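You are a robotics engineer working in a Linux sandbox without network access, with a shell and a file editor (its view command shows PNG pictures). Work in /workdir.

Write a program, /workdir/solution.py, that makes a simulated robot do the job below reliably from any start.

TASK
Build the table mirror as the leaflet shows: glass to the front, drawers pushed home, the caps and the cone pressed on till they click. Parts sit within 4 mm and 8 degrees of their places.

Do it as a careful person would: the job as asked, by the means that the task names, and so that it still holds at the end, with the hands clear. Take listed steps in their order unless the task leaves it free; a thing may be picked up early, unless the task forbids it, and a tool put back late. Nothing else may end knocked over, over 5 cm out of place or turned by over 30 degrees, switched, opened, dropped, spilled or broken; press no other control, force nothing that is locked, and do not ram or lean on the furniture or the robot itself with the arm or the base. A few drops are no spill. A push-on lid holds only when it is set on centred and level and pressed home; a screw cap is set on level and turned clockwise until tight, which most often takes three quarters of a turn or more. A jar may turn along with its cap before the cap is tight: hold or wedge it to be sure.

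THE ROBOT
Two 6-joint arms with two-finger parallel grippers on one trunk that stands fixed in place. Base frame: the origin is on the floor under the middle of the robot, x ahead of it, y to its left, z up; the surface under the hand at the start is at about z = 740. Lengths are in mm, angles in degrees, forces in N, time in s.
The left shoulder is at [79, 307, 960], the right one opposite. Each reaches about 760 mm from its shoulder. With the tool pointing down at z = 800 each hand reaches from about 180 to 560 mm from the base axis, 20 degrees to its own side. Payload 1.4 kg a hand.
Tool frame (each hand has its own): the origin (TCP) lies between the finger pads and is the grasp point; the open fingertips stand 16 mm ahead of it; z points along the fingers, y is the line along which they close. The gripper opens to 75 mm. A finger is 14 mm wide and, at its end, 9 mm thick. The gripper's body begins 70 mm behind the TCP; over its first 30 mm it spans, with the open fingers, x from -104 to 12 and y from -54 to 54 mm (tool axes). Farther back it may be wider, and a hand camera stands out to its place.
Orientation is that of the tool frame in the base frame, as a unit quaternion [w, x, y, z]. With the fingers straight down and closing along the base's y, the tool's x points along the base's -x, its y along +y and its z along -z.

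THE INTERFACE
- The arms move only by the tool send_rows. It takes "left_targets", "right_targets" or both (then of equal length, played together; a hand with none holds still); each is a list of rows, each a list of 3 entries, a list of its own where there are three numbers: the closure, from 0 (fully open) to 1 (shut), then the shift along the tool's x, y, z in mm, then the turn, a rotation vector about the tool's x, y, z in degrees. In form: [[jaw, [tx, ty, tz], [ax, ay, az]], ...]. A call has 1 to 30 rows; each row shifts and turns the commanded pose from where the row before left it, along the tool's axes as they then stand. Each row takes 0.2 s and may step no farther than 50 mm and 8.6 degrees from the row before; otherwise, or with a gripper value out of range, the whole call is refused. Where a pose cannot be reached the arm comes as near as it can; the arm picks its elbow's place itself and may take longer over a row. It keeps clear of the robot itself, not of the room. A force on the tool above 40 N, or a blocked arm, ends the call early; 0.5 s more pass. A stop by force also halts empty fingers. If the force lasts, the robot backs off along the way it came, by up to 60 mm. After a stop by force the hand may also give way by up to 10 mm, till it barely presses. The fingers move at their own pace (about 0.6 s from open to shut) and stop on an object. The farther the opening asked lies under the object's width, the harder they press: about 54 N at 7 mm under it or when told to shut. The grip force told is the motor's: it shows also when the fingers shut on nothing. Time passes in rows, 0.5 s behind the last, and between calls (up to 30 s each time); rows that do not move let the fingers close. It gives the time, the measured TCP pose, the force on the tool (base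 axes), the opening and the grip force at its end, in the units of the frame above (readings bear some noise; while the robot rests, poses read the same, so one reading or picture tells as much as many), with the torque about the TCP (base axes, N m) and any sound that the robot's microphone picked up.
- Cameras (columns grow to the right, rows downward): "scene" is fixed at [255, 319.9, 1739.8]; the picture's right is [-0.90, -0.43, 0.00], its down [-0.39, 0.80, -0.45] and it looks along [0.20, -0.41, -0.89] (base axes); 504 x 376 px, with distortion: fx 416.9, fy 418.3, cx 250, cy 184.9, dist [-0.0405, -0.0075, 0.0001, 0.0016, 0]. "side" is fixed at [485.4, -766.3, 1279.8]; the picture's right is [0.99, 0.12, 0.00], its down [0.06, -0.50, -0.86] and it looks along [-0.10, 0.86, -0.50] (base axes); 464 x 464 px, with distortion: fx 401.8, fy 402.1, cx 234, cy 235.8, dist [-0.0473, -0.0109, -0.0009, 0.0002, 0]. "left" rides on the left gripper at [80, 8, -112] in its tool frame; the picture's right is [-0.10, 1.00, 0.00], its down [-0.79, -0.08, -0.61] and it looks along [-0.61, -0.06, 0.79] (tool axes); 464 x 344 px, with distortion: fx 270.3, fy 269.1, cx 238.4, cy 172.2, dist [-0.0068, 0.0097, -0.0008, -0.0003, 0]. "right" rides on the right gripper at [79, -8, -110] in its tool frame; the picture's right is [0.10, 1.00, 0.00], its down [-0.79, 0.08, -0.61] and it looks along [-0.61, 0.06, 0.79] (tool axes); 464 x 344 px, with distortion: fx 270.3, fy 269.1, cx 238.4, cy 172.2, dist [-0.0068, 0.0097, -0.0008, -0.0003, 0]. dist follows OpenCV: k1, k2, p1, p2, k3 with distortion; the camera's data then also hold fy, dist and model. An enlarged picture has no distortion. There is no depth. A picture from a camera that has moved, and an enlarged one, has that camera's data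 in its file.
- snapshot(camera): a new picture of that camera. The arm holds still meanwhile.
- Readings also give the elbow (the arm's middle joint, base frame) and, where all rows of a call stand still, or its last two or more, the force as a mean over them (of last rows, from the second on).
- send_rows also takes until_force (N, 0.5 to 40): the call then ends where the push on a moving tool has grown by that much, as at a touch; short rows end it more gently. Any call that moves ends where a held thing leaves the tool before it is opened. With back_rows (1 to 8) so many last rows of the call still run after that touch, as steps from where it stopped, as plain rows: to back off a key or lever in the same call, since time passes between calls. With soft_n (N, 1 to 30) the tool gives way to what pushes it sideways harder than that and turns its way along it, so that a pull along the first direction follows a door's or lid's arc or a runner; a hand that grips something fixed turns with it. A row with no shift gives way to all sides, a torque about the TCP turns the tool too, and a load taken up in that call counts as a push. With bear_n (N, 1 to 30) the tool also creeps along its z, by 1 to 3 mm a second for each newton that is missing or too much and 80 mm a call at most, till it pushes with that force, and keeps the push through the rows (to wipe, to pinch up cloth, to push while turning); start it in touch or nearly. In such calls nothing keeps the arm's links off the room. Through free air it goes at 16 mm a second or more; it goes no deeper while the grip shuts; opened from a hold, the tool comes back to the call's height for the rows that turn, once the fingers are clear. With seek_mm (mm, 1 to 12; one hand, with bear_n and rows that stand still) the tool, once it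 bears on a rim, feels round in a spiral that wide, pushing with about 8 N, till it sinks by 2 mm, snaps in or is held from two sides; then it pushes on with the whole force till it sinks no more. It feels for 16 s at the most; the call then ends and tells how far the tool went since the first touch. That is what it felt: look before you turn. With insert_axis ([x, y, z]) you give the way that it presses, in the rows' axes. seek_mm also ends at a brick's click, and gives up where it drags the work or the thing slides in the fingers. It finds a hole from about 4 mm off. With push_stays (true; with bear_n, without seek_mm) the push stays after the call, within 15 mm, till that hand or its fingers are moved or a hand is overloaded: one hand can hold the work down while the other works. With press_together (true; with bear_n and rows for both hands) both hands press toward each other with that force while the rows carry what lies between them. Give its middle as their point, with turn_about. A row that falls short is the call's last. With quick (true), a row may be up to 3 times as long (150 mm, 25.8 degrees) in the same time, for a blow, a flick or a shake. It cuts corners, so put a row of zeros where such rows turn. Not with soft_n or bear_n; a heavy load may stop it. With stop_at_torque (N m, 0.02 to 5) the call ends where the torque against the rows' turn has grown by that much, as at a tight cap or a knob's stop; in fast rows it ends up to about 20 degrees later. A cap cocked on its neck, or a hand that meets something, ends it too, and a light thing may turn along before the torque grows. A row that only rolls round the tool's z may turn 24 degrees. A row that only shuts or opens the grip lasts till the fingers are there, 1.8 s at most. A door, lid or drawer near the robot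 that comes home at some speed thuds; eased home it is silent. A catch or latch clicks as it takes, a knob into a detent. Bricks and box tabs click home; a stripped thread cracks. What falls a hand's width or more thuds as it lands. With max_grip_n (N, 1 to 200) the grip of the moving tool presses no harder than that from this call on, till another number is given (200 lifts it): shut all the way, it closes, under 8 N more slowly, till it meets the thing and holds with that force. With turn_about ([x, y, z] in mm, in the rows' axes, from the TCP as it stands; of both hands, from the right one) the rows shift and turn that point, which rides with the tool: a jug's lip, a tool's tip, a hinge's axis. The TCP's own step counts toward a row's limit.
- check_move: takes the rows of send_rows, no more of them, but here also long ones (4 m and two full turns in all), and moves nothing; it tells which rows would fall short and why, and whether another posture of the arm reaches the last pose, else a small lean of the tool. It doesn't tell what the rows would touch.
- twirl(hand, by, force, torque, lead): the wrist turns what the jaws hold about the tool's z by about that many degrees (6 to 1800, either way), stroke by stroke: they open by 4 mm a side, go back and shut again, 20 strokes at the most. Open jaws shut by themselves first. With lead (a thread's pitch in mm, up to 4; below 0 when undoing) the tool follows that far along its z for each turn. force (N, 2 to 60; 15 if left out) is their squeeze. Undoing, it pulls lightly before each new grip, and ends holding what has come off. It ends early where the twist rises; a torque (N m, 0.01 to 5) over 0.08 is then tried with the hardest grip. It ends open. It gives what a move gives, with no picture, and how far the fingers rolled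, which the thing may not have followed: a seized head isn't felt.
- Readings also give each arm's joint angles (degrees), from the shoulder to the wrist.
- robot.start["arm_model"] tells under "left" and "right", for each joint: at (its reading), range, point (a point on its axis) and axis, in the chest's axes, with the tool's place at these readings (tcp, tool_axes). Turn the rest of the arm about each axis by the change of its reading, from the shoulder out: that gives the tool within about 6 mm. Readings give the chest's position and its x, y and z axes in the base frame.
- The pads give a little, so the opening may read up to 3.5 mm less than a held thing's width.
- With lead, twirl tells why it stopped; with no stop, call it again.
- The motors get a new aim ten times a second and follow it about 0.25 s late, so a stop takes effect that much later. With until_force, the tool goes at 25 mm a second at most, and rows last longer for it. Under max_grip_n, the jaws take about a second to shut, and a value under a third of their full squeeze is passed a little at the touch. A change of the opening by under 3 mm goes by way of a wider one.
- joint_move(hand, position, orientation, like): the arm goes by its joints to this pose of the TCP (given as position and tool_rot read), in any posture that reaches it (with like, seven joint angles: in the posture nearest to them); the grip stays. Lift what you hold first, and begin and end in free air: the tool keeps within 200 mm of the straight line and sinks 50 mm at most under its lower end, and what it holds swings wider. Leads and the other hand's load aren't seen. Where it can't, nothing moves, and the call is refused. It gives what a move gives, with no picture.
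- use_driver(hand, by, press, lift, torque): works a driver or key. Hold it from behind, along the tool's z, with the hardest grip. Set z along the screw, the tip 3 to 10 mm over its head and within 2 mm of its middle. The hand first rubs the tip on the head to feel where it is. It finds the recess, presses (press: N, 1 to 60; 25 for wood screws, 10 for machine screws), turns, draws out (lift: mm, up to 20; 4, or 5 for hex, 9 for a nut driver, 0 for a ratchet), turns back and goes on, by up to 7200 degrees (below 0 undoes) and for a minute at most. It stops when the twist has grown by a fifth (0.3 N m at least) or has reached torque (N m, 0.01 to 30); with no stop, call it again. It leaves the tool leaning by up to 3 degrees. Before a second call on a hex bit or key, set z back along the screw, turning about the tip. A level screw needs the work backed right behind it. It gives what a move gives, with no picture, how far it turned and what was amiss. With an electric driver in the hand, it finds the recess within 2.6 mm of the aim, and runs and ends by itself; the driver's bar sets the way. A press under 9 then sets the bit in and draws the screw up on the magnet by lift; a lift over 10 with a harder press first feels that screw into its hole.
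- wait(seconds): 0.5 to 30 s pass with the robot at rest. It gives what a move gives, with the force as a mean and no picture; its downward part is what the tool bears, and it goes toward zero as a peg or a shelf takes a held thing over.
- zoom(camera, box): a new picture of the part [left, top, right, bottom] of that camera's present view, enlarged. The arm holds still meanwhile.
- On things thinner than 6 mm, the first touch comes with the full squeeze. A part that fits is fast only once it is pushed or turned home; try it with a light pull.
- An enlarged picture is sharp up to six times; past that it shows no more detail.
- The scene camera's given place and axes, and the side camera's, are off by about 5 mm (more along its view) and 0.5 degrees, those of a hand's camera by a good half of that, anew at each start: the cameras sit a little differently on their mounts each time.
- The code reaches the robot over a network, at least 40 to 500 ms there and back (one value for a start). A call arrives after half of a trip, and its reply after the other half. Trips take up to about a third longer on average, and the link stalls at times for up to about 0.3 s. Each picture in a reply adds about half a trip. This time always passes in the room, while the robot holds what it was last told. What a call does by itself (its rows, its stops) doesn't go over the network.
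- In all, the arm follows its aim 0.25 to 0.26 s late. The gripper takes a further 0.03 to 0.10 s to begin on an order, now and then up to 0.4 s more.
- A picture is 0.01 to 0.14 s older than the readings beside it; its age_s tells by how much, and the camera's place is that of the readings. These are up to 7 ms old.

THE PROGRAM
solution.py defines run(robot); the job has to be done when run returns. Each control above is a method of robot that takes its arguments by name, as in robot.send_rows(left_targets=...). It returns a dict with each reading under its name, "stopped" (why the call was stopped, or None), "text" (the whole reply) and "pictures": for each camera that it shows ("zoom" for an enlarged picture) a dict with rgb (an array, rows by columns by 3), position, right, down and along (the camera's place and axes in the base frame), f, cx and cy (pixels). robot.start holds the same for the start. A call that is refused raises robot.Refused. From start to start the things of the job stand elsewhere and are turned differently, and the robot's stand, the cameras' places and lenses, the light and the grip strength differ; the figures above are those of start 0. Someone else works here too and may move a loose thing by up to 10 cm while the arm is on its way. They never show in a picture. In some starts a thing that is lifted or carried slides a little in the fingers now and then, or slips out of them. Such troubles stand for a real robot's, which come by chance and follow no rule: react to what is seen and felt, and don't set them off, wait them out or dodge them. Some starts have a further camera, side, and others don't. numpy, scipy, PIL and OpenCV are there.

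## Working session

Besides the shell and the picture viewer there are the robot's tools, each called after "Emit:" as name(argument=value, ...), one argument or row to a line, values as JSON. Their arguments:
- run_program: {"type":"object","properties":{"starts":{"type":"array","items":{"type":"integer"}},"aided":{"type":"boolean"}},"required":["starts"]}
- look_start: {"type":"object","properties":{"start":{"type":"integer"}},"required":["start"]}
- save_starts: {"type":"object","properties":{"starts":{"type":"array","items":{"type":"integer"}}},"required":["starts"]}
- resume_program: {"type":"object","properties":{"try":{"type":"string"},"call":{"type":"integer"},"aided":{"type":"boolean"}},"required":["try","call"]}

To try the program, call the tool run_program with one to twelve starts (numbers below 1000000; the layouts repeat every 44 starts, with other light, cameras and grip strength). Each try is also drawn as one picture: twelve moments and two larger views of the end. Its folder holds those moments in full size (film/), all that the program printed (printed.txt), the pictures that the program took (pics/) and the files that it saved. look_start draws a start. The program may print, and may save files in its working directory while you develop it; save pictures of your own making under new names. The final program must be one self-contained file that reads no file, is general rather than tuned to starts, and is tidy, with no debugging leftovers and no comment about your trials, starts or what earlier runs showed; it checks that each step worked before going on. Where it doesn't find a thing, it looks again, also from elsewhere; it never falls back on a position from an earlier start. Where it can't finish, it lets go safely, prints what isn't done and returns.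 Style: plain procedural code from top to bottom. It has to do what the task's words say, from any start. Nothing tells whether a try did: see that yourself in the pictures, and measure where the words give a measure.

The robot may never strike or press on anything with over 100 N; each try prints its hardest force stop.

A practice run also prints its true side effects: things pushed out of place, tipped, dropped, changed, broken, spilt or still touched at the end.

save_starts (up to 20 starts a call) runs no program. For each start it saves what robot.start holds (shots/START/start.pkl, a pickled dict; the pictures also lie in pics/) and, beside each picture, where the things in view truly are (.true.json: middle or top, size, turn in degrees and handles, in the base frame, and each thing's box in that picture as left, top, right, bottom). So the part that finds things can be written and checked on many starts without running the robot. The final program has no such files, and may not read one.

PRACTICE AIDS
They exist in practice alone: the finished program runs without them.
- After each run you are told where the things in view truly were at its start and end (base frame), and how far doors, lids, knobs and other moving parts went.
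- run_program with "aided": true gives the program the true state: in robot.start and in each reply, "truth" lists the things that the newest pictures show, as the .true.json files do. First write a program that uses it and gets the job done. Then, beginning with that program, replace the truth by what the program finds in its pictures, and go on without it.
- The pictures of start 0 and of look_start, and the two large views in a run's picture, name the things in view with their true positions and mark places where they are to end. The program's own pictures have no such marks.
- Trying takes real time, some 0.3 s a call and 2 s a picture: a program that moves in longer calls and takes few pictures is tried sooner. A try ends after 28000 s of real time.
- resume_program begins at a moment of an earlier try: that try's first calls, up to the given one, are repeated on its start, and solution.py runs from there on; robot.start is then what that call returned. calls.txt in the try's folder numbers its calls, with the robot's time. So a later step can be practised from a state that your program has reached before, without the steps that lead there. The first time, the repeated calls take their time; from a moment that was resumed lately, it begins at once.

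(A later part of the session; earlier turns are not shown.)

```bash
cd /workdir && cat > tools/lg.sh <<'EOF'
#!/bin/sh
# lg.sh RUNDIR FROMPATTERN N [GREP-V] : short log
sed -n "/$2/,\$p" runs/$1/debug.txt | sed 's/  */ /g; s/\[ /[/g; s/ \]/]/g' | grep -v "^\[[0-9]*\] [lr] [0-9]* d" | grep -v "chest moved \[" | sed 's/fix \[[^]]*\]//; s/slid \[[^]]*\]//; s/ t=[0-9]*$//' | grep -v "${4:-XXX}" | cut -c1-170 | head -${3:-50}
EOF
sh tools/lg.sh 019_start0 "BRING" 42; echo; sh tools/lg.sh 019_start5 "WENT_IN" 22
```

```text
[73] BRING green drawer
[73] TAKE green drawer left pitch 30 w 58 cost 0.5
[77] LOOK l green drawer found  m 1084/1345 0.62(0.73,0.79,164)
[77] green drawer moved [0.4 -0.3 0.2 -0.2 -0.3 0.3] inchest [-262.1 -112.3 -0.8] r[0.6 0.2 0.3] err [-2.4 1. -0.2] ttilt 0
[79] LOOK l green drawer found  m 544/685 0.52(0.69,0.65,200)
[79] green drawer moved [0.1 0.2 -0.2 0. 0.4 -0.1] inchest [-262.3 -112.3 -0.7] r[0.2 0.2 0.3] err [-2.5 1.2 -0.4] ttilt 0
[83] LINE_UP
[86] LOOK l chest found  m 621/830 0.40(0.73,0.36,232) 0.73(0.82,0.85,703) 0.73(0.82,0.85,704)
[86] held green drawer  inchest [-66.5 -105.7 70.3] r[-0.4 0.2 0.1] err [0.2 1.2 0.9] ttilt 1
[89] LOOK l chest found  m 909/1203 0.62(0.67,0.90,182) 0.73(0.76,0.93,520) 0.73(0.77,0.93,521)
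[89] held green drawer  inchest [-61.4 -151.6 16.3] r[-0.8 -0.1 -0.1] err [-0. 0.4 0.2] ttilt 0
[92] LOOK l chest found  m 900/1190 0.61(0.68,0.86,188) 0.76(0.79,0.94,523) 0.76(0.80,0.94,526)
[92] held green drawer  inchest [-64.7 -146.5 15.8] r[0.1 0.1 0.1] err [-0.3 0.1 0.3] ttilt 1
[93] lag [-0. 0.5 -1.3]
[94] lag [-0.4 -0.7 -1.]
[95] lag [-0. 0.5 -0.8]
[96] lag [0.3 1.5 -0.5]
[96] WENT_IN green drawer []
[96] LET_GO
[101] LOOK l chest found  m 1212/1559 0.65(0.73,0.85,431)
[101] MEASURE green drawer True 0.75(0.88,0.79,511) off [-0.3 -41.6 0.6] inchest [-64.1 -91.5 12.6] r[0.3 0.1 0.3] err [0.3 1.3 0.3] ttilt 0
[101] PUSH_HOME green drawer
[104] LOOK l chest found  m 790/1027 0.65(0.70,0.88,255)
[107] lag [-1.4 1.7 -0.2]
[108] lag [-1.2 0.7 0.3]
[109] lag [-1.4 0.6 -0.2]
[110] INSPECT
[113] LOOK l chest found  m 1323/1883 0.61(0.67,0.88,438)
[113] MEASURE green drawer True 0.73(0.84,0.81,269) off [-0.4 -2.7 -0.] inchest [-64.2 -52.6 12.] r[0.2 -0.1 0.2] err [-0.2 0.9 0.1] ttilt 0
[116] LOOK l chest found  m 1067/1446 0.69(0.73,0.93,364)
[116] MEASURE green drawer True 0.71(0.84,0.77,154) off [-0.4 -2.9 -0.1] inchest [-64.1 -52.8 12.] r[0.3 -0. 0.4] err [-0.2 0.8 0.1] ttilt 0
[120] LOOK r chest found  m 1085/1602 0.63(0.71,0.85,362)
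[120] MEASURE green drawer True 0.70(0.77,0.87,244) off [-0.6 -3. 0.] inchest [-64.5 -53. 12.2] r[0.1 -0. 0.2] err [-0.4 0.4 0.5] ttilt 0
[120] TROUBLE not well seated: green drawer
[120] RECOVER
[122] SURVEY
[128] STOCK missing [] chest est [476.4 -72.2 785.9] y-89.3 t0.2 true [474.0, -73.0, 785.0] y-89.0 t0
[128] NEXT_STEP
[128] PUSH_HOME green drawer
[130] LOOK r chest found  m 466/654 0.61(0.66,0.89,370)
[133] lag [-0.7 -0.5 0.3]
[134] INSPECT

[97] WENT_IN pink drawer []
[97] LET_GO
[102] LOOK l chest found  m 895/1305 0.58(0.66,0.83,384)
[102] MEASURE pink drawer True 0.67(0.79,0.78,499) off [-0. -39.2 0.8] inchest [0. -89.1 12.6] r[0.6 -0.1 -0.] err [-1.2 -0.7 0.9] ttilt 0
[102] PUSH_HOME pink drawer
[105] LOOK l chest found  m 447/676 0.50(0.62,0.73,250)
[108] lag [0.6 -0.7 -0.9]
[109] lag [0.3 -0.3 -0.6]
[110] lag [1.1 1.1 -0.4]
[111] INSPECT
[114] LOOK l chest found  m 1017/1524 0.57(0.63,0.86,412)
[114] MEASURE pink drawer True 0.72(0.75,0.94,214) off [0. -2.4 -0.] inchest [0.5 -52.3 12.1] r[0.1 -0. 0.7] err [-0.3 0.1 0.2] ttilt 0
[117] LOOK l chest found  m 877/1412 0.57(0.62,0.88,384)
[117] MEASURE pink drawer True 0.72(0.77,0.91,220) off [0.3 -2.6 0.] inchest [0.9 -52.6 12.2] r[0. -0. 0.8] err [-0.1 -0.1 0.2] ttilt 0
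[120] LOOK l chest found  m 844/1362 0.55(0.61,0.84,378)
[120] MEASURE pink drawer True 0.65(0.71,0.89,209) off [0.2 -2.5 -0.] inchest [0.7 -52.5 12.2] r[0.1 -0. 0.6] err [-0.1 0. 0.2] ttilt 0
[120] TROUBLE not well seated: pink drawer
[120] RECOVER
[122] SURVEY
[128] STOCK missing [] chest est [467.3 43.8 785.2] y-91.5 t0.1 true [470.0, 44.0, 785.0] y-91.0 t0
[128] NEXT_STEP
[128] PUSH_HOME pink drawer
```

```bash
cd /workdir && sh tools/lg.sh 019_start8 "BRING" 1000 "LOOK" | grep -E "TAKE|STUCK|WENT|MEASURE|TROUBLE|MUCH" | head -24; sh tools/lg.sh 019_start8 "BRING dish" 50
```

```text
[51] TAKE purple drawer right pitch 18 w 58 cost 4.0
[78] WENT_IN purple drawer []
[83] MEASURE purple drawer True 0.77(0.87,0.84,513) off [0.1 -41.9 0.7] inchest [63.9 -91.6 12.3] r[0.9 0.2 -0.3] err [1.2 -1.2 1.4] ttilt 0
[95] MEASURE purple drawer True 0.68(0.74,0.88,189) off [-0.1 -1.5 0.] inchest [63.9 -51.5 12.1] r[0.1 -0. -0.1] err [1.1 -1.1 0.4] ttilt 0
[95] TAKE green drawer left pitch 12 w 58 cost 4.9
[120] WENT_IN green drawer []
[125] MEASURE green drawer True 0.79(0.88,0.86,520) off [-0.4 -43.3 0.8] inchest [-63.9 -93.1 12.5] r[0.7 -0. 0.7] err [0.1 -0.4 1.2] ttilt 0
[137] chest moved MUCH [0.5 -2.1 0.8 -0.1 -0.3 0.3] est [466.7 -72. 786.2] y-89.1 t0.3 true [474.0, -73.0, 785.0] y-89.0 t0
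[137] MEASURE green drawer True 0.61(0.70,0.81,209) off [-0.9 -0.6 0.] inchest [-65. -50.6 12.3] r[-0.1 -0.1 -0.2] err [0.3 -0. 0.2] ttilt 0
[137] TAKE pink drawer left pitch 15 w 58 cost 0.6
[156] TAKE pink drawer left pitch 30 w 58 cost 2.0
[177] WENT_IN pink drawer []
[182] MEASURE pink drawer True 0.71(0.81,0.83,510) off [-0.2 -41.4 0.8] inchest [-0.1 -91.2 12.5] r[0.8 0.2 0.3] err [-0.1 1.1 1.1] ttilt 0
[193] MEASURE pink drawer True 0.67(0.78,0.80,63) off [-0.1 1.2 -0.] inchest [-0.1 -48.8 12.2] r[0. 0. -0.] err [1.1 0.7 0.1] ttilt 0
[193] TAKE cone right pitch 12 w 23.8 cost 0.7
[214] WENT_IN cone ['snap']
[219] MEASURE cone True 0.76(0.92,0.76,196) off [0.1 -0.5 0.1] inchest [49.9 -21.8 52.4] r[1.5 -1.1 90.] err [0.3 -0.6 0.3] ttilt 0
[219] TAKE dish left pitch 37 w 44.2 cost 1.1
[242] STUCK dish []
[258] STUCK dish []
[262] chest moved MUCH [2. -0.8 -0.2 0.1 1.1 0.4] est [468.5 -72. 785.5] y-89.0 t0.7 true [475.0, -73.0, 785.0] y-89.0 t0
[277] STUCK dish []
[293] STUCK dish []
[312] STUCK dish []
[219] BRING dish
[219] TAKE dish left pitch 37 w 44.2 cost 1.1
[224] LOOK l dish found  m 404/495 0.53(0.75,0.59,77)
[224] dish moved [0.3 -1.2 -0.2 -0. -0.2 0.] inchest [-86.9 149.3 -8.7] r[0. 0.1 89.1] err [1.9 2.8 -1.1] ttilt 0
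[226] LOOK l dish found  m 212/245 0.45(0.75,0.44,90)
[226] dish moved [0.5 -0.2 -0.1 0. 0. -0.] inchest [-86.6 149.7 -8.8] r[0. 0.2 89.1] err [2.2 3.3 -1.2] ttilt 0
[229] LINE_UP
[233] LOOK l chest found  m 613/880 0.65(0.71,0.89,294) 0.00(0.00,0.00,0) 0.00(0.00,0.00,0)
[233] held dish  inchest [-39.5 -22.1 126.4] r[0.4 -0.2 89.8] err [-0.3 2.4 -2.4] ttilt 0
[236] LOOK l chest found  m 621/1067 0.50(0.57,0.82,639) 0.59(0.83,0.59,241) 0.59(0.82,0.60,244)
[236] held dish  inchest [-39.2 -18. 73.5] r[-0.4 1.4 90.4] err [-0.1 4.5 -1.8] ttilt 0
[239] LOOK l chest found  m 733/1241 0.51(0.59,0.79,774) 0.58(0.82,0.57,285) 0.56(0.82,0.55,287)
[239] held dish  inchest [-40.1 -19.5 62.3] r[0.4 -0.9 90.1] err [1. 4.8 -1.] ttilt 1
[240] lag [-0.1 -1.4 -4.2]
[242] LOOK l chest found  m 744/1256 0.51(0.59,0.79,784) 0.56(0.86,0.49,354) 0.55(0.86,0.49,360)
[242] held dish  inchest [-39. -19.4 56.2] r[0.2 0. 89.8] err [0.1 4. -1.2] ttilt 0
[242] STUCK dish []
[243] LINE_UP
[246] LOOK l chest found  m 633/902 0.64(0.70,0.89,301) 0.00(0.00,0.00,0) 0.00(0.00,0.00,0)
[246] held dish  inchest [-41.9 -22.9 125.6] r[0.6 -0.8 89.7] err [0.2 2.4 -0.2] ttilt 0
[249] LOOK l chest found  m 614/1069 0.48(0.56,0.81,652) 0.52(0.78,0.54,251) 0.57(0.81,0.59,246)
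[249] held dish  inchest [-39. -17.5 71.4] r[-1.1 1. 90.2] err [-0.1 4.2 -0.9] ttilt 1
[252] LOOK l chest found  m 730/1237 0.50(0.59,0.79,781) 0.57(0.83,0.54,282) 0.57(0.83,0.54,282)
[252] held dish  inchest [-40.9 -18.4 61.] r[0.3 -0.3 90.5] err [0.1 4. -1.3] ttilt 0
[255] LOOK l chest found  m 724/1239 0.50(0.59,0.78,778) 0.58(0.85,0.55,315) 0.58(0.85,0.55,315)
[255] held dish  inchest [-41. -19.8 60.8] r[0.2 -0.2 90.2] err [0. 3.6 -0.6] ttilt 0
[256] lag [-1.6 -2.5 -4.2]
[258] LOOK l chest found  m 745/1261 0.51(0.60,0.79,799) 0.54(0.86,0.47,361) 0.54(0.86,0.46,367)
[258] held dish  inchest [-37.1 -19.4 56.6] r[-0.1 -0.2 89.6] err [0.9 3. -0.8] ttilt 1
[258] STUCK dish []
[259] LINE_UP
[262] LOOK l chest found  m 615/882 0.65(0.71,0.89,302) 0.00(0.00,0.00,0) 0.00(0.00,0.00,0)
[262] chest moved MUCH [2. -0.8 -0.2 0.1 1.1 0.4] est [468.5 -72. 785.5] y-89.0 t0.7 true [475.0, -73.0, 785.0] y-89.0 t0
[262] held dish  inchest [-39.6 -23.6 125.1] r[0.5 -0.7 89.5] err [-0.6 1.8 0.3] ttilt 0
[265] LOOK l chest found  m 595/1093 0.50(0.57,0.82,650) 0.54(0.75,0.60,252) 0.56(0.80,0.57,245)
[265] held dish  inchest [-38.1 -18.5 71.1] r[-0.9 0.5 90.8] err [-0.2 3.3 -0.1] ttilt 1
[268] LOOK l chest found  m 715/1234 0.50(0.59,0.79,776) 0.53(0.83,0.49,278) 0.54(0.84,0.49,278)
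[268] held dish  inchest [-39. -17.3 61.2] r[-0. 0.1 90.1] err [-0. 5.2 -1.2] ttilt 0
[271] LOOK l chest found  m 727/1244 0.50(0.59,0.78,783) 0.57(0.85,0.53,319) 0.57(0.86,0.53,318)
[271] held dish  inchest [-40.1 -18.9 60.5] r[0.2 0.2 90.1] err [-0.1 4.6 -0.9] ttilt 0
[274] LOOK l chest found  m 721/1236 0.50(0.59,0.79,776) 0.54(0.84,0.49,280) 0.54(0.84,0.49,280)
[274] held dish  inchest [-38.5 -18.9 62.4] r[0.2 0. 90.] err [0.5 4.6 -1.] ttilt 0
[275] lag [-1.5 -1.8 -4.2]
[277] LOOK l chest found  m 751/1261 0.52(0.62,0.79,798) 0.54(0.86,0.47,357) 0.54(0.86,0.46,360)
[277] held dish  inchest [-36.3 -19. 56.6] r[-0.3 -1. 89.8] err [0.6 4.4 -0.8] ttilt 1
[277] STUCK dish []
[278] LINE_UP
[281] LOOK l chest found  m 622/918 0.64(0.70,0.88,304) 0.00(0.00,0.00,0) 0.00(0.00,0.00,0)
[281] held dish  inchest [-43.2 -22.5 123.9] r[-0.1 -1.2 88.6] err [-0.1 2.1 -0.6] ttilt 0
[284] LOOK l chest found  m 603/1065 0.48(0.55,0.80,661) 0.55(0.76,0.60,252) 0.57(0.84,0.54,240)
```

```bash
cd /workdir; wc -l src/*; ls runs | tail -8; cat tools/lg.sh
```

```text
      0 src/__pycache__
    307 src/cell.py
    194 src/debug.py
     63 src/dev0.py
     33 src/dev1.py
    157 src/find.py
     75 src/geo.py
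     10 src/head.txt
    542 src/job.py
     56 src/kin.py
    217 src/move.py
    134 src/parts.py
    279 src/plan.py
    340 src/see.py
    131 src/shape.py
   2538 total
015_start5
016_start5
017_start0
018_start0
018_start5
019_start0
019_start5
019_start8
#!/bin/sh
# lg.sh RUNDIR FROMPATTERN N [GREP-V] : short log
sed -n "/$2/,\$p" runs/$1/debug.txt | sed 's/  */ /g; s/\[ /[/g; s/ \]/]/g' | grep -v "^\[[0-9]*\] [lr] [0-9]* d" | grep -v "chest moved \[" | sed 's/fix \[[^]]*\]//; s/slid \[[^]]*\]//; s/ t=[0-9]*$//' | grep -v "${4:-XXX}" | cut -c1-170 | head -${3:-50}wc: src/__pycache__: Is a directory
```

```bash
cd /workdir; sed -n 1,420p src/job.py
```

```text
from plan import *

MOST_TROUBLES = 12

# ---------------------------------------------------------------- getting to know the table

def loose():
    """The things that should lie on the table, the big ones first."""
    names = ['chest', *DRAWERS, 'stand', 'mirror', 'post 1', 'post 2', 'dish', 'cone', 'cap 1', 'cap 2']
    return [name for name in names if name not in SEATED and name != HELD.get('name')]


def survey():
    """Park the arms and find the things with the fixed cameras."""
    for hand in SIDE:
        park(hand)
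    names = loose()
    for camera in [camera for camera in ('scene', 'side') if camera in JOB['robot'].start['pictures']]:
        view = overview(camera) if names else None
        if view is not None:
            take_stock(view, names)
            note_elbow_room()
        names = [name for name in names if name not in PLACE]
    if 'board' not in PLACE:
        raise Trouble('the felt board is not found')


def ready(hand):
    for other in SIDE:
        if other != hand:
            park(other)


def calibrate(hand):
    """Learn where the hand and its camera truly are from looks at the board."""
    s, cov, good = SIDE[hand], None, 0
    ready(hand)
    for x, y, heading, gap in ((190, -20, 15, 75), (70, -40, 55, 52), (170, -60, -20, 75), (120, 0, 35, 75), (220, -70, 0, 75)):
        T = viewpoint(hand, apply(PLACE['board'], (-s * x, y, 20)), (310, 340, 280), [-s * heading], (6, 16, 26))
        if T is None:
            continue
        ARM[hand]['gap'] = gap
        travel(hand, T)
        if good < 2:
            cov = tune_mount(hand, cov)
        good += look(hand) == 'found'
        if good == 3:
            ARM[hand]['tuned'] = True
            return
    raise Trouble(f'the {hand} camera cannot make out the board')


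def require(*names):
    """Search with the hands' cameras for those of the things that the fixed cameras do not show."""
    for hand, s in SIDE.items():
        for x, y, heading in ((0, -60, 30), (0, 110, 50), (200, 110, 0), (200, -70, 0), (330, 0, -45), (-130, 0, 70)):
            missing = [name for name in names if name not in PLACE and name != HELD.get('name')]
            if not missing:
                return
            T = viewpoint(hand, apply(PLACE['board'], (-s * x, y, 0)), (300, 360), -s * (heading + np.array([0, 25, -25])))
            if T is not None and HELD.get('hand', hand) == hand:
                ready(hand)
                ARM[hand]['gap'] = 75
                travel(hand, T)
                if look(hand) == 'found':
                    take_stock(JOB['views'][0], missing)
                    note_elbow_room()
    missing = [name for name in names if name not in PLACE and name != HELD.get('name')]
    if missing:
        raise Trouble('not found: ' + ', '.join(missing))


# ---------------------------------------------------------------- taking and putting down

def take(name, plan, lift=None):
    hand, way = plan['hand'], plan['way']

    def stops():
        part = PLACE[name] @ plan['turn']
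        return stops_of(part, way, lift_of(name, part) if lift is None else lift)

    ready(hand)
    ARM[hand]['gap'] = opening(name, way)
    for _ in range(4):
        travel(hand, stops()[2])
        verdict = look(hand, name, apply(stops()[0], box((-25, 25), (-35, 35), (-15, 15))))
        if verdict != 'found' and JOB.get('missed') != name:
            JOB['missed'] = name
            raise Trouble(f'the {name} is not seen where it was')
        if np.less(gap_between(tool_pose(hand), stops()[2]), (9, 5)).all():
            break
    JOB['missed'] = None
    ARM[hand]['way out'] = stops()[2]
    if slide(hand, stops()[2] @ pose((0, 0, 3)), stops()[0] @ pose((0, 0, -7)), step=8, until_force=18):
        raise Trouble(f'the hand met something on its way to the {name}')
    look(hand, name, ())
    held, lifted, _ = stops()
    move_to(hand, held, 5)
    play(hand, [[1.0, [0, 0, 0], [0, 0, 0]]], max_grip_n=40)
    if not max(way['width'] - 5.5, 1.0) < read_gap(hand) < way['width'] + 2.5:
        raise Trouble(f'the fingers did not close on the {name}')
    off = inv(tool_pose(hand)) @ held
    off = pose(off[:3, 3] * (1, 0, 1), rotvec(off) * (0, 1, 0))
    HELD.update(hand=hand, name=name, T=off @ inv(way['G']), way=way)
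    forget(name)
    ARM[hand]['way out'] = lifted
    slide(hand, lifted, step=7)


def held_pose():
    return tool_pose(HELD['hand']) @ HELD['T']


def line_up(goal, shift, spots, onto=()):
    """Hold the part clear of its goal by the shift, and correct by sight till it is true.

    goal gives the part's pose from what is known at the time; spots are the points of the part to watch.
    """
    hand, name, base, out = HELD['hand'], HELD['name'], 'chest' if onto else None, unit(shift)

    def tool(more):
        return shifted(goal(), shift + more * out) @ inv(HELD['T'])

    for wary in (True, False):
        travel(hand, outlook(hand, tool(8), base or 'board'))
        if look(hand, base, apply(goal(), spots) if onto else (), leeway('chest', 4, 3) if onto else 0) != 'found':
            raise Trouble(f'the place for the {name} is not where it was')
        if (np.isinf(reach_cost(hand, stops_of(goal(), HELD['way'], shift)))
                or place_room(hand, name, HELD['way'], goal(), shift, list(onto)) < 0):
            raise Trouble(f'the {name} cannot be put there as it lies in the fingers')
        travel(hand, tool(6))
        for tries in range(4):
            if look(hand, base, np.vstack([apply(goal(), spots), apply(held_pose(), spots)])) == 'gone' and wary:
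                break
            ARM[hand]['way out'] = tool(3)
            off = np.linalg.norm(np.cross(apply(held_pose(), spots) - apply(goal(), spots), out), axis=1).max()
            if tries == 3 or (off < 1.3 and tries) or (off < 3 and not onto):
                return
            slide(hand, tool(3), tool(-2), step=3)


def insert(part, shift, beyond, limit):
    """Ease the held part to this pose, and so far beyond, circling at the mouth so that it does not catch there.

    Ends where the arm stays behind by more than the limit; gives the way that the part has still to go.
    """
    hand, T, out = HELD['hand'], part @ inv(HELD['T']), unit(shift)
    depth = np.linalg.norm(shift) - CLEAR
    u = unit(np.cross(out, (1, 2, 3)))
    stops = [shifted(T, out * (depth + 2 - 6.5 * s)
                     + 1.6 * min(1, 6 * s, 6 - 6 * s) * (u * np.cos(19 * s) + np.cross(out, u) * np.sin(19 * s)))
             for s in np.linspace(0, 1, 22)]
    for left in np.linspace(max(depth - 7, -beyond), -beyond, 1 + int(np.ceil(max(depth - 9, 0) / 16))):
        lag = -push(hand, *stops, shifted(T, left * out)) @ out
        stops = []
        if lag > limit:
            break
    return left + lag


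def let_go():
    """Take the push off the part, open the fingers and stand back."""
    hand, way = HELD['hand'], HELD['way']
    if ARM[hand].get('aim') is not None:
        slide(hand, tool_pose(hand), step=2)
    HELD.clear()
    ARM[hand]['way out'] = tool_pose(hand) @ way['back']
    set_gap(hand, way['width'] + 10)
    slide(hand, ARM[hand]['way out'], step=9)


def put_down(goal):
    hand, name = HELD['hand'], HELD['name']
    line_up(lambda: goal, lift_of(name, goal), shape_of(name)['corners'])
    push(hand, shifted(goal, 0.8 * lift_of(name, goal)) @ inv(HELD['T']), shifted(goal, -1.5 * UP) @ inv(HELD['T']))
    let_go()
    PLACE[name] = goal
    settle_on(name, goal, leeway(name, 2, 2) + spread(0, 0, 1, 0.5, 0.5, 0))
    if look(hand, name) != 'found':
        raise Trouble(f'the {name} does not stand where it was put')


def put_by(name, avoid=None):
    """Put a part, which may be in the hand already, at a free place and facing the robot as far as may be."""
    if HELD and HELD['name'] != name:
        put_by(HELD['name'], avoid)
    goals, costs = spare_poses(name, avoid)
    plan = plan_carry(name, goals, costs + askew(goals) * (kind_of(name) not in ROUND), 20 * UP) if len(goals) else None
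    if plan is None:
        raise Trouble(f'there is no free place for the {name}')
    if not HELD:
        take(name, plan)
    put_down(plan['goal'])


def fetch(name, goals, costs, shift, onto=()):
    """Take a part so that it can be brought to one of the goals, putting it by on the way if need be."""
    if HELD and HELD['name'] != name:
        put_by(HELD['name'], lane_of(PLACE['chest']) if onto else None)
    for detours in range(4):
        plan = plan_carry(name, goals, costs, shift, onto)
        awkward = plan is None or (plan['cost'] > np.min(costs) + 7 and not detours)
        detour = plan_detour(name, goals, costs, shift, onto) if awkward else None
        if detour and (plan is None or detour['cost'] + 2 < plan['cost']):
            plan = detour
        if plan is None and not detours and (HELD or kind_of(name) in ('drawer', 'chest')):
            put_by(name)
            continue
        if plan is None:
            break
        if not HELD:
            take(name, plan)
        if plan is not detour:
            return plan['goal']
        put_down(plan['goal'])
    JOB['cramped'] = bool(onto)
    raise Trouble(f'the {name} cannot be brought to its place')


# ---------------------------------------------------------------- checking the parts on the chest

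# how a part may lie off its seat (spreads along and about the chest's axes)
PLAY = {'drawer': (0.7, 4, 0.25, 0.3, 0.3, 0.7), 'cone': (2, 2, 2, 3, 3, 0.01), 'dish': (2, 2, 1.5, 4, 4, 0.01),
        'post': (1, 1, 3, 1.5, 1.5, 1), 'mirror': (4, 0.8, 1.5, 2, 1, 0.7), 'cap': (2, 2, 2.5, 3, 3, 0.01)}


def seat_near(name, at):
    """The seat for a part that is nearest to this pose on the chest."""
    seats = [seat @ turn for seat in seats_of(name) for turn in twins(name)]
    return min(seats, key=lambda seat: sum(gap_between(seat, at)))


def sits_well(name, at):
    seat = seat_near(name, at)
    distance = np.linalg.norm(middle_of(shape_of(name), at) - middle_of(shape_of(name), seat))
    turn = tilt_of(at) if kind_of(name) in ROUND else gap_between(seat, at)[1]
    return distance < {'mirror': 2.4, 'drawer': 2.0, 'dish': 3.0}.get(kind_of(name), 4.0) and turn < 6


def chest_views(count):
    """Hands and poses for looking at the chest from different sides, the front first."""
    spot, views = apply(PLACE['chest'], (0, 0, 80)), []
    hands = sorted(SIDE, key=lambda hand: -np.abs(read_joints(hand) - PARKED).max())
    for turn in (90, 55, 125, 20, 160, -90, -55, -125, -10, -170):
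        headings = yaw_of(PLACE['chest']) + turn + np.array([0, 12, -12])
        poses = ((hand, viewpoint(hand, spot, (260, 310), headings, (12, 24, 0, 36))) for hand in hands)
        views += [view for view in poses if view[1] is not None][:1]
        if len(views) == count:
            break
    return views


def inspect(names, hand=None):
    """See that the parts sit as they should, from where the hand is or else from other sides.

    Those that do count as done; the others stay where they are seen, or are lost.
    """
    unsure, absent = dict.fromkeys(names), set()
    for hand, T in [(hand, None)] * bool(hand) + chest_views(3):
        if T is not None:
            ready(hand)
            ARM[hand]['gap'] = 75
            travel(hand, T)
        near = np.vstack([apply(PLACE[name], shape_of(name)['corners']) for name in unsure])
        verdict = look(hand, 'chest', near, leeway('chest', 3, 2))
        if verdict == 'gone' and T is not None:
            raise Trouble('the chest is not where it was')
        for name in list(unsure) * (verdict == 'found'):
            at, plain = measure(name, SEATED[name], spread(*PLAY[kind_of(name)]))
            if at is not None and sits_well(name, at):
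                set_on_chest(name, at if name == 'mirror' else seat_near(name, at))
                del unsure[name]
            elif at is not None:
                unsure[name] = at
            elif plain:
                absent.add(name)
        if not unsure:
            break
    for name in names:
        if unsure.get(name) is not None:
            set_on_chest(name, unsure[name])
            DONE.discard(name)
        elif name in unsure and name in absent:
            unseat(name)
        else:
            DONE.add(name)
    amiss = [name for name in names if name not in DONE]
    if amiss:
        raise Trouble('not well seated: ' + ', '.join(amiss))


# ---------------------------------------------------------------- the leaflet's steps

def in_lane(chest, names):
    """Those of the loose parts that lie in the room which the work needs round the chest."""
    lane = lane_of(chest)[:, None, :2]
    return [name for name in names if name in PLACE and name not in SEATED
            and np.linalg.norm(lane - apply(PLACE[name], shape_of(name)['probes'])[:, :2], axis=2).min() < 9]


def set_chest():
    """Stand the chest where the work on it is easy, with the dish out of the way; elsewhere, if it was cramped."""
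    cramped = JOB.pop('cramped', False)
    for name in in_lane(PLACE['chest'], DRAWERS)[:cramped * (JOB['troubles'] % 2)]:
        return put_by(name, lane_of(PLACE['chest']))
    poses = board_poses(12, range(-60, 61, 10))
    costs = chest_costs(poses) + 12 * cramped * alike(poses, PLACE['chest'], 0.3, 40)
    present = chest_costs(PLACE['chest'][None])[0] if tilt_of(PLACE['chest']) < 2 and not cramped else np.inf
    stays = present <= costs.min() + (20 if SEATED else 4)
    best = PLACE['chest'] if stays else poses[costs.argmin()]
    for name in in_lane(best, ['dish']):
        put_by(name, lane_of(best))
    if not stays:
        near = alike(poses, best, 0.2, 25) & (costs < costs.min() + 3)
        put_down(fetch('chest', poses[near], costs[near], 20 * UP))


def went_in(name, part, shift, attempt):
    """Try to put the held part in its seat; a cap or the cone is pressed on till it clicks."""
    hand, kind = HELD['hand'], kind_of(name)
    JOB['heard'] = ''
    if kind == 'drawer':
        room = min(distance_between(finger, thing('chest')) for finger in hand_at(hand, part @ inv(HELD['T']), 58)[:2])
        return insert(part, shift, np.clip(1.2 * room - 3, -6, 8), 2.8 + 0.4 * attempt) < 9
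    left = insert(part, shift, 1.5, 4)
    if kind in ('post', 'mirror'):
        return left < 7
    if kind == 'dish':
        look(hand, 'chest', apply(part, circle(26, 2, n=8)))
        off = apply(inv(PLACE['chest']), held_pose()[:3, 3]) - seats_of(name)[0][:3, 3]
        return np.linalg.norm(off[:2]) < 2.4 and off[2] < 2.4
    for press in (3.5, 5.5, 7.5, 9.5):
        if left < DEPTH[kind] - 2 and 'snap' not in JOB['heard']:
            push(hand, shifted(part, -press * UP) @ inv(HELD['T']))
    return 'snap' in JOB['heard']


def bring(name, seat):
    """Fetch a part, put it in its seat and let go of it; gives the hand that did so."""
    kind = kind_of(name)
    spots = {'drawer': box((-29, 29), (DRAWER_LENGTH,), (0, 31)), 'post': square((0, 0), 7, (0, 22)),
             'mirror': box((-80, 80), (0,), (-TAB_HALF,))}.get(kind, circle(shape_of(name)['half'][0], 0, n=8))
    onto = ['chest'] + [n for n in SEATED if kind in ('mirror', 'cap') and kind_of(n) in ('post', 'mirror') and n != name]
    unseat(name)
    entry, shift = entry_of(name, seat)
    goals = PLACE['chest'] @ entry @ twins(name)
    goal = fetch(name, goals, np.zeros(len(goals)), PLACE['chest'][:3, :3] @ shift, onto)
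    entry = entry @ twins(name)[np.abs(goals - goal).sum(axis=(1, 2)).argmin()]
    hand = HELD['hand']
    for attempt, nudge in enumerate([(0, 0), (0, 0), (1.4, 0), (-1.4, 0), (0, 1.4), (0, -1.4)]):
        aside = pose(np.insert(nudge, 1 if kind == 'drawer' else 2, 0))
        line_up(lambda: PLACE['chest'] @ aside @ entry, PLACE['chest'][:3, :3] @ shift, spots, onto)
        if went_in(name, PLACE['chest'] @ aside @ entry, PLACE['chest'][:3, :3] @ shift, attempt):
            at = inv(PLACE['chest']) @ held_pose()
            set_on_chest(name, shifted(seat, (0, (at - seat)[1, 3], 0)) if kind == 'drawer' else entry)
            let_go()
            return hand
        slide(hand, ARM[hand]['way out'], step=4)
    raise Trouble(f'the {name} does not go into its seat')


def plan_push(name):
    """The best hand, and its pose in the drawer's frame, for pushing on the drawer's knob with shut fingers."""
    home, options = PLACE['chest'] @ seats_of(name)[0], []
    for aside, pitch in ((0, 30), (0, 40), (0, 8), (-45, 25), (45, 25), (-90, 20), (90, 20), (-90, 0), (90, 0)):
        G = tool_down((0, -40, 17), 90 + aside, pitch) @ pose((0, 0, -9))
        for _ in range(4):
            G = shifted(G, (0, min(distance_between(finger, (shape_of(name), np.eye(4))) for finger in gripper_at(G, 0, 'hulls')[:2]), 0))
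        stops = [home @ shifted(G, (0, 3, 0))] + [PLACE[name] @ shifted(G, (0, -14, z)) for z in (0, 25)]
        for hand in SIDE:
            room = min(min(room_round(hand_at(hand, T, 0)[2:]), trunk_room(hand, T), arm_room(hand, T),
                           room_round(hand_at(hand, T, 0)[:2], ['chest', name])) for T in stops)
            change = np.abs(joints_for(hand, stops[1]) - read_joints(hand)).max()
            options.append((reach_cost(hand, stops) + room_cost(room) + change / 50 + (pitch == 8), hand, G))
    cost, hand, G = min(options, key=lambda option: option[0])
    if np.isinf(cost):
        raise Trouble(f'the {name} cannot be reached to push it home')
    return hand, G


def see_drawer(hand, name):
    """Measure a drawer that stands out of its bay."""
    if look(hand, 'chest', apply(PLACE[name], box((-36, 36), (-15, 25), (0, 40))), leeway('chest', 3, 2)) != 'found':
        raise Trouble('the chest is not where it was')
    at, _ = measure(name, SEATED[name], spread(0.8, 5, 1.5, 3, 0.4, 0.8))
    if at is None:
        unseat(name)
        raise Trouble(f'the {name} is not seen in its bay')
    set_on_chest(name, at)


def push_home(name):
    """Push a drawer by its knob till the soft arm stays behind, a little past the place where it is flush."""
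    home = seats_of(name)[0]
    hand, G = plan_push(name)
    ready(hand)
    ARM[hand]['gap'] = 0
    travel(hand, PLACE[name] @ shifted(G, (0, -20, 22)))
    if look(hand, 'chest', (), leeway('chest', 3, 2)) in ('gone', 'unclear'):
        raise Trouble('the chest is not where it was')
    ARM[hand]['way out'] = PLACE[name] @ shifted(G, (0, -20, 22))
    slide(hand, PLACE[name] @ shifted(G, (0, -14, 0)), step=6)
    move_to(hand, PLACE[name] @ shifted(G, (0, -7, 0)), 4)
    out = max((home - SEATED[name])[1, 3], 0)
    for y in np.linspace(-out, 1.5 + min(JOB['troubles'], 2), int(out / 15) + 2)[1:]:
        lag = push(hand, PLACE['chest'] @ home @ shifted(G, (0, y, 0))) @ PLACE['chest'][:3, 1]
        if lag > 7:
            break
    set_on_chest(name, shifted(home, (0, min(y - lag + 3, 0), 0)))
    slide(hand, PLACE[name] @ shifted(G, (0, -12, 0)), PLACE[name] @ shifted(G, (0, -20, 22)), step=6)


def in_bay(name):
    """Whether a drawer lies deep enough in its bay to be pushed home."""
    at = inv(PLACE['chest'] @ seats_of(name)[0]) @ PLACE[name]
    return abs(at[0, 3]) < 5 and -58 < at[1, 3] < 5 and abs(at[2, 3]) < 11 and np.linalg.norm(rotvec(at)) < 14


def fit_drawer(name):
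    if name not in SEATED:
```

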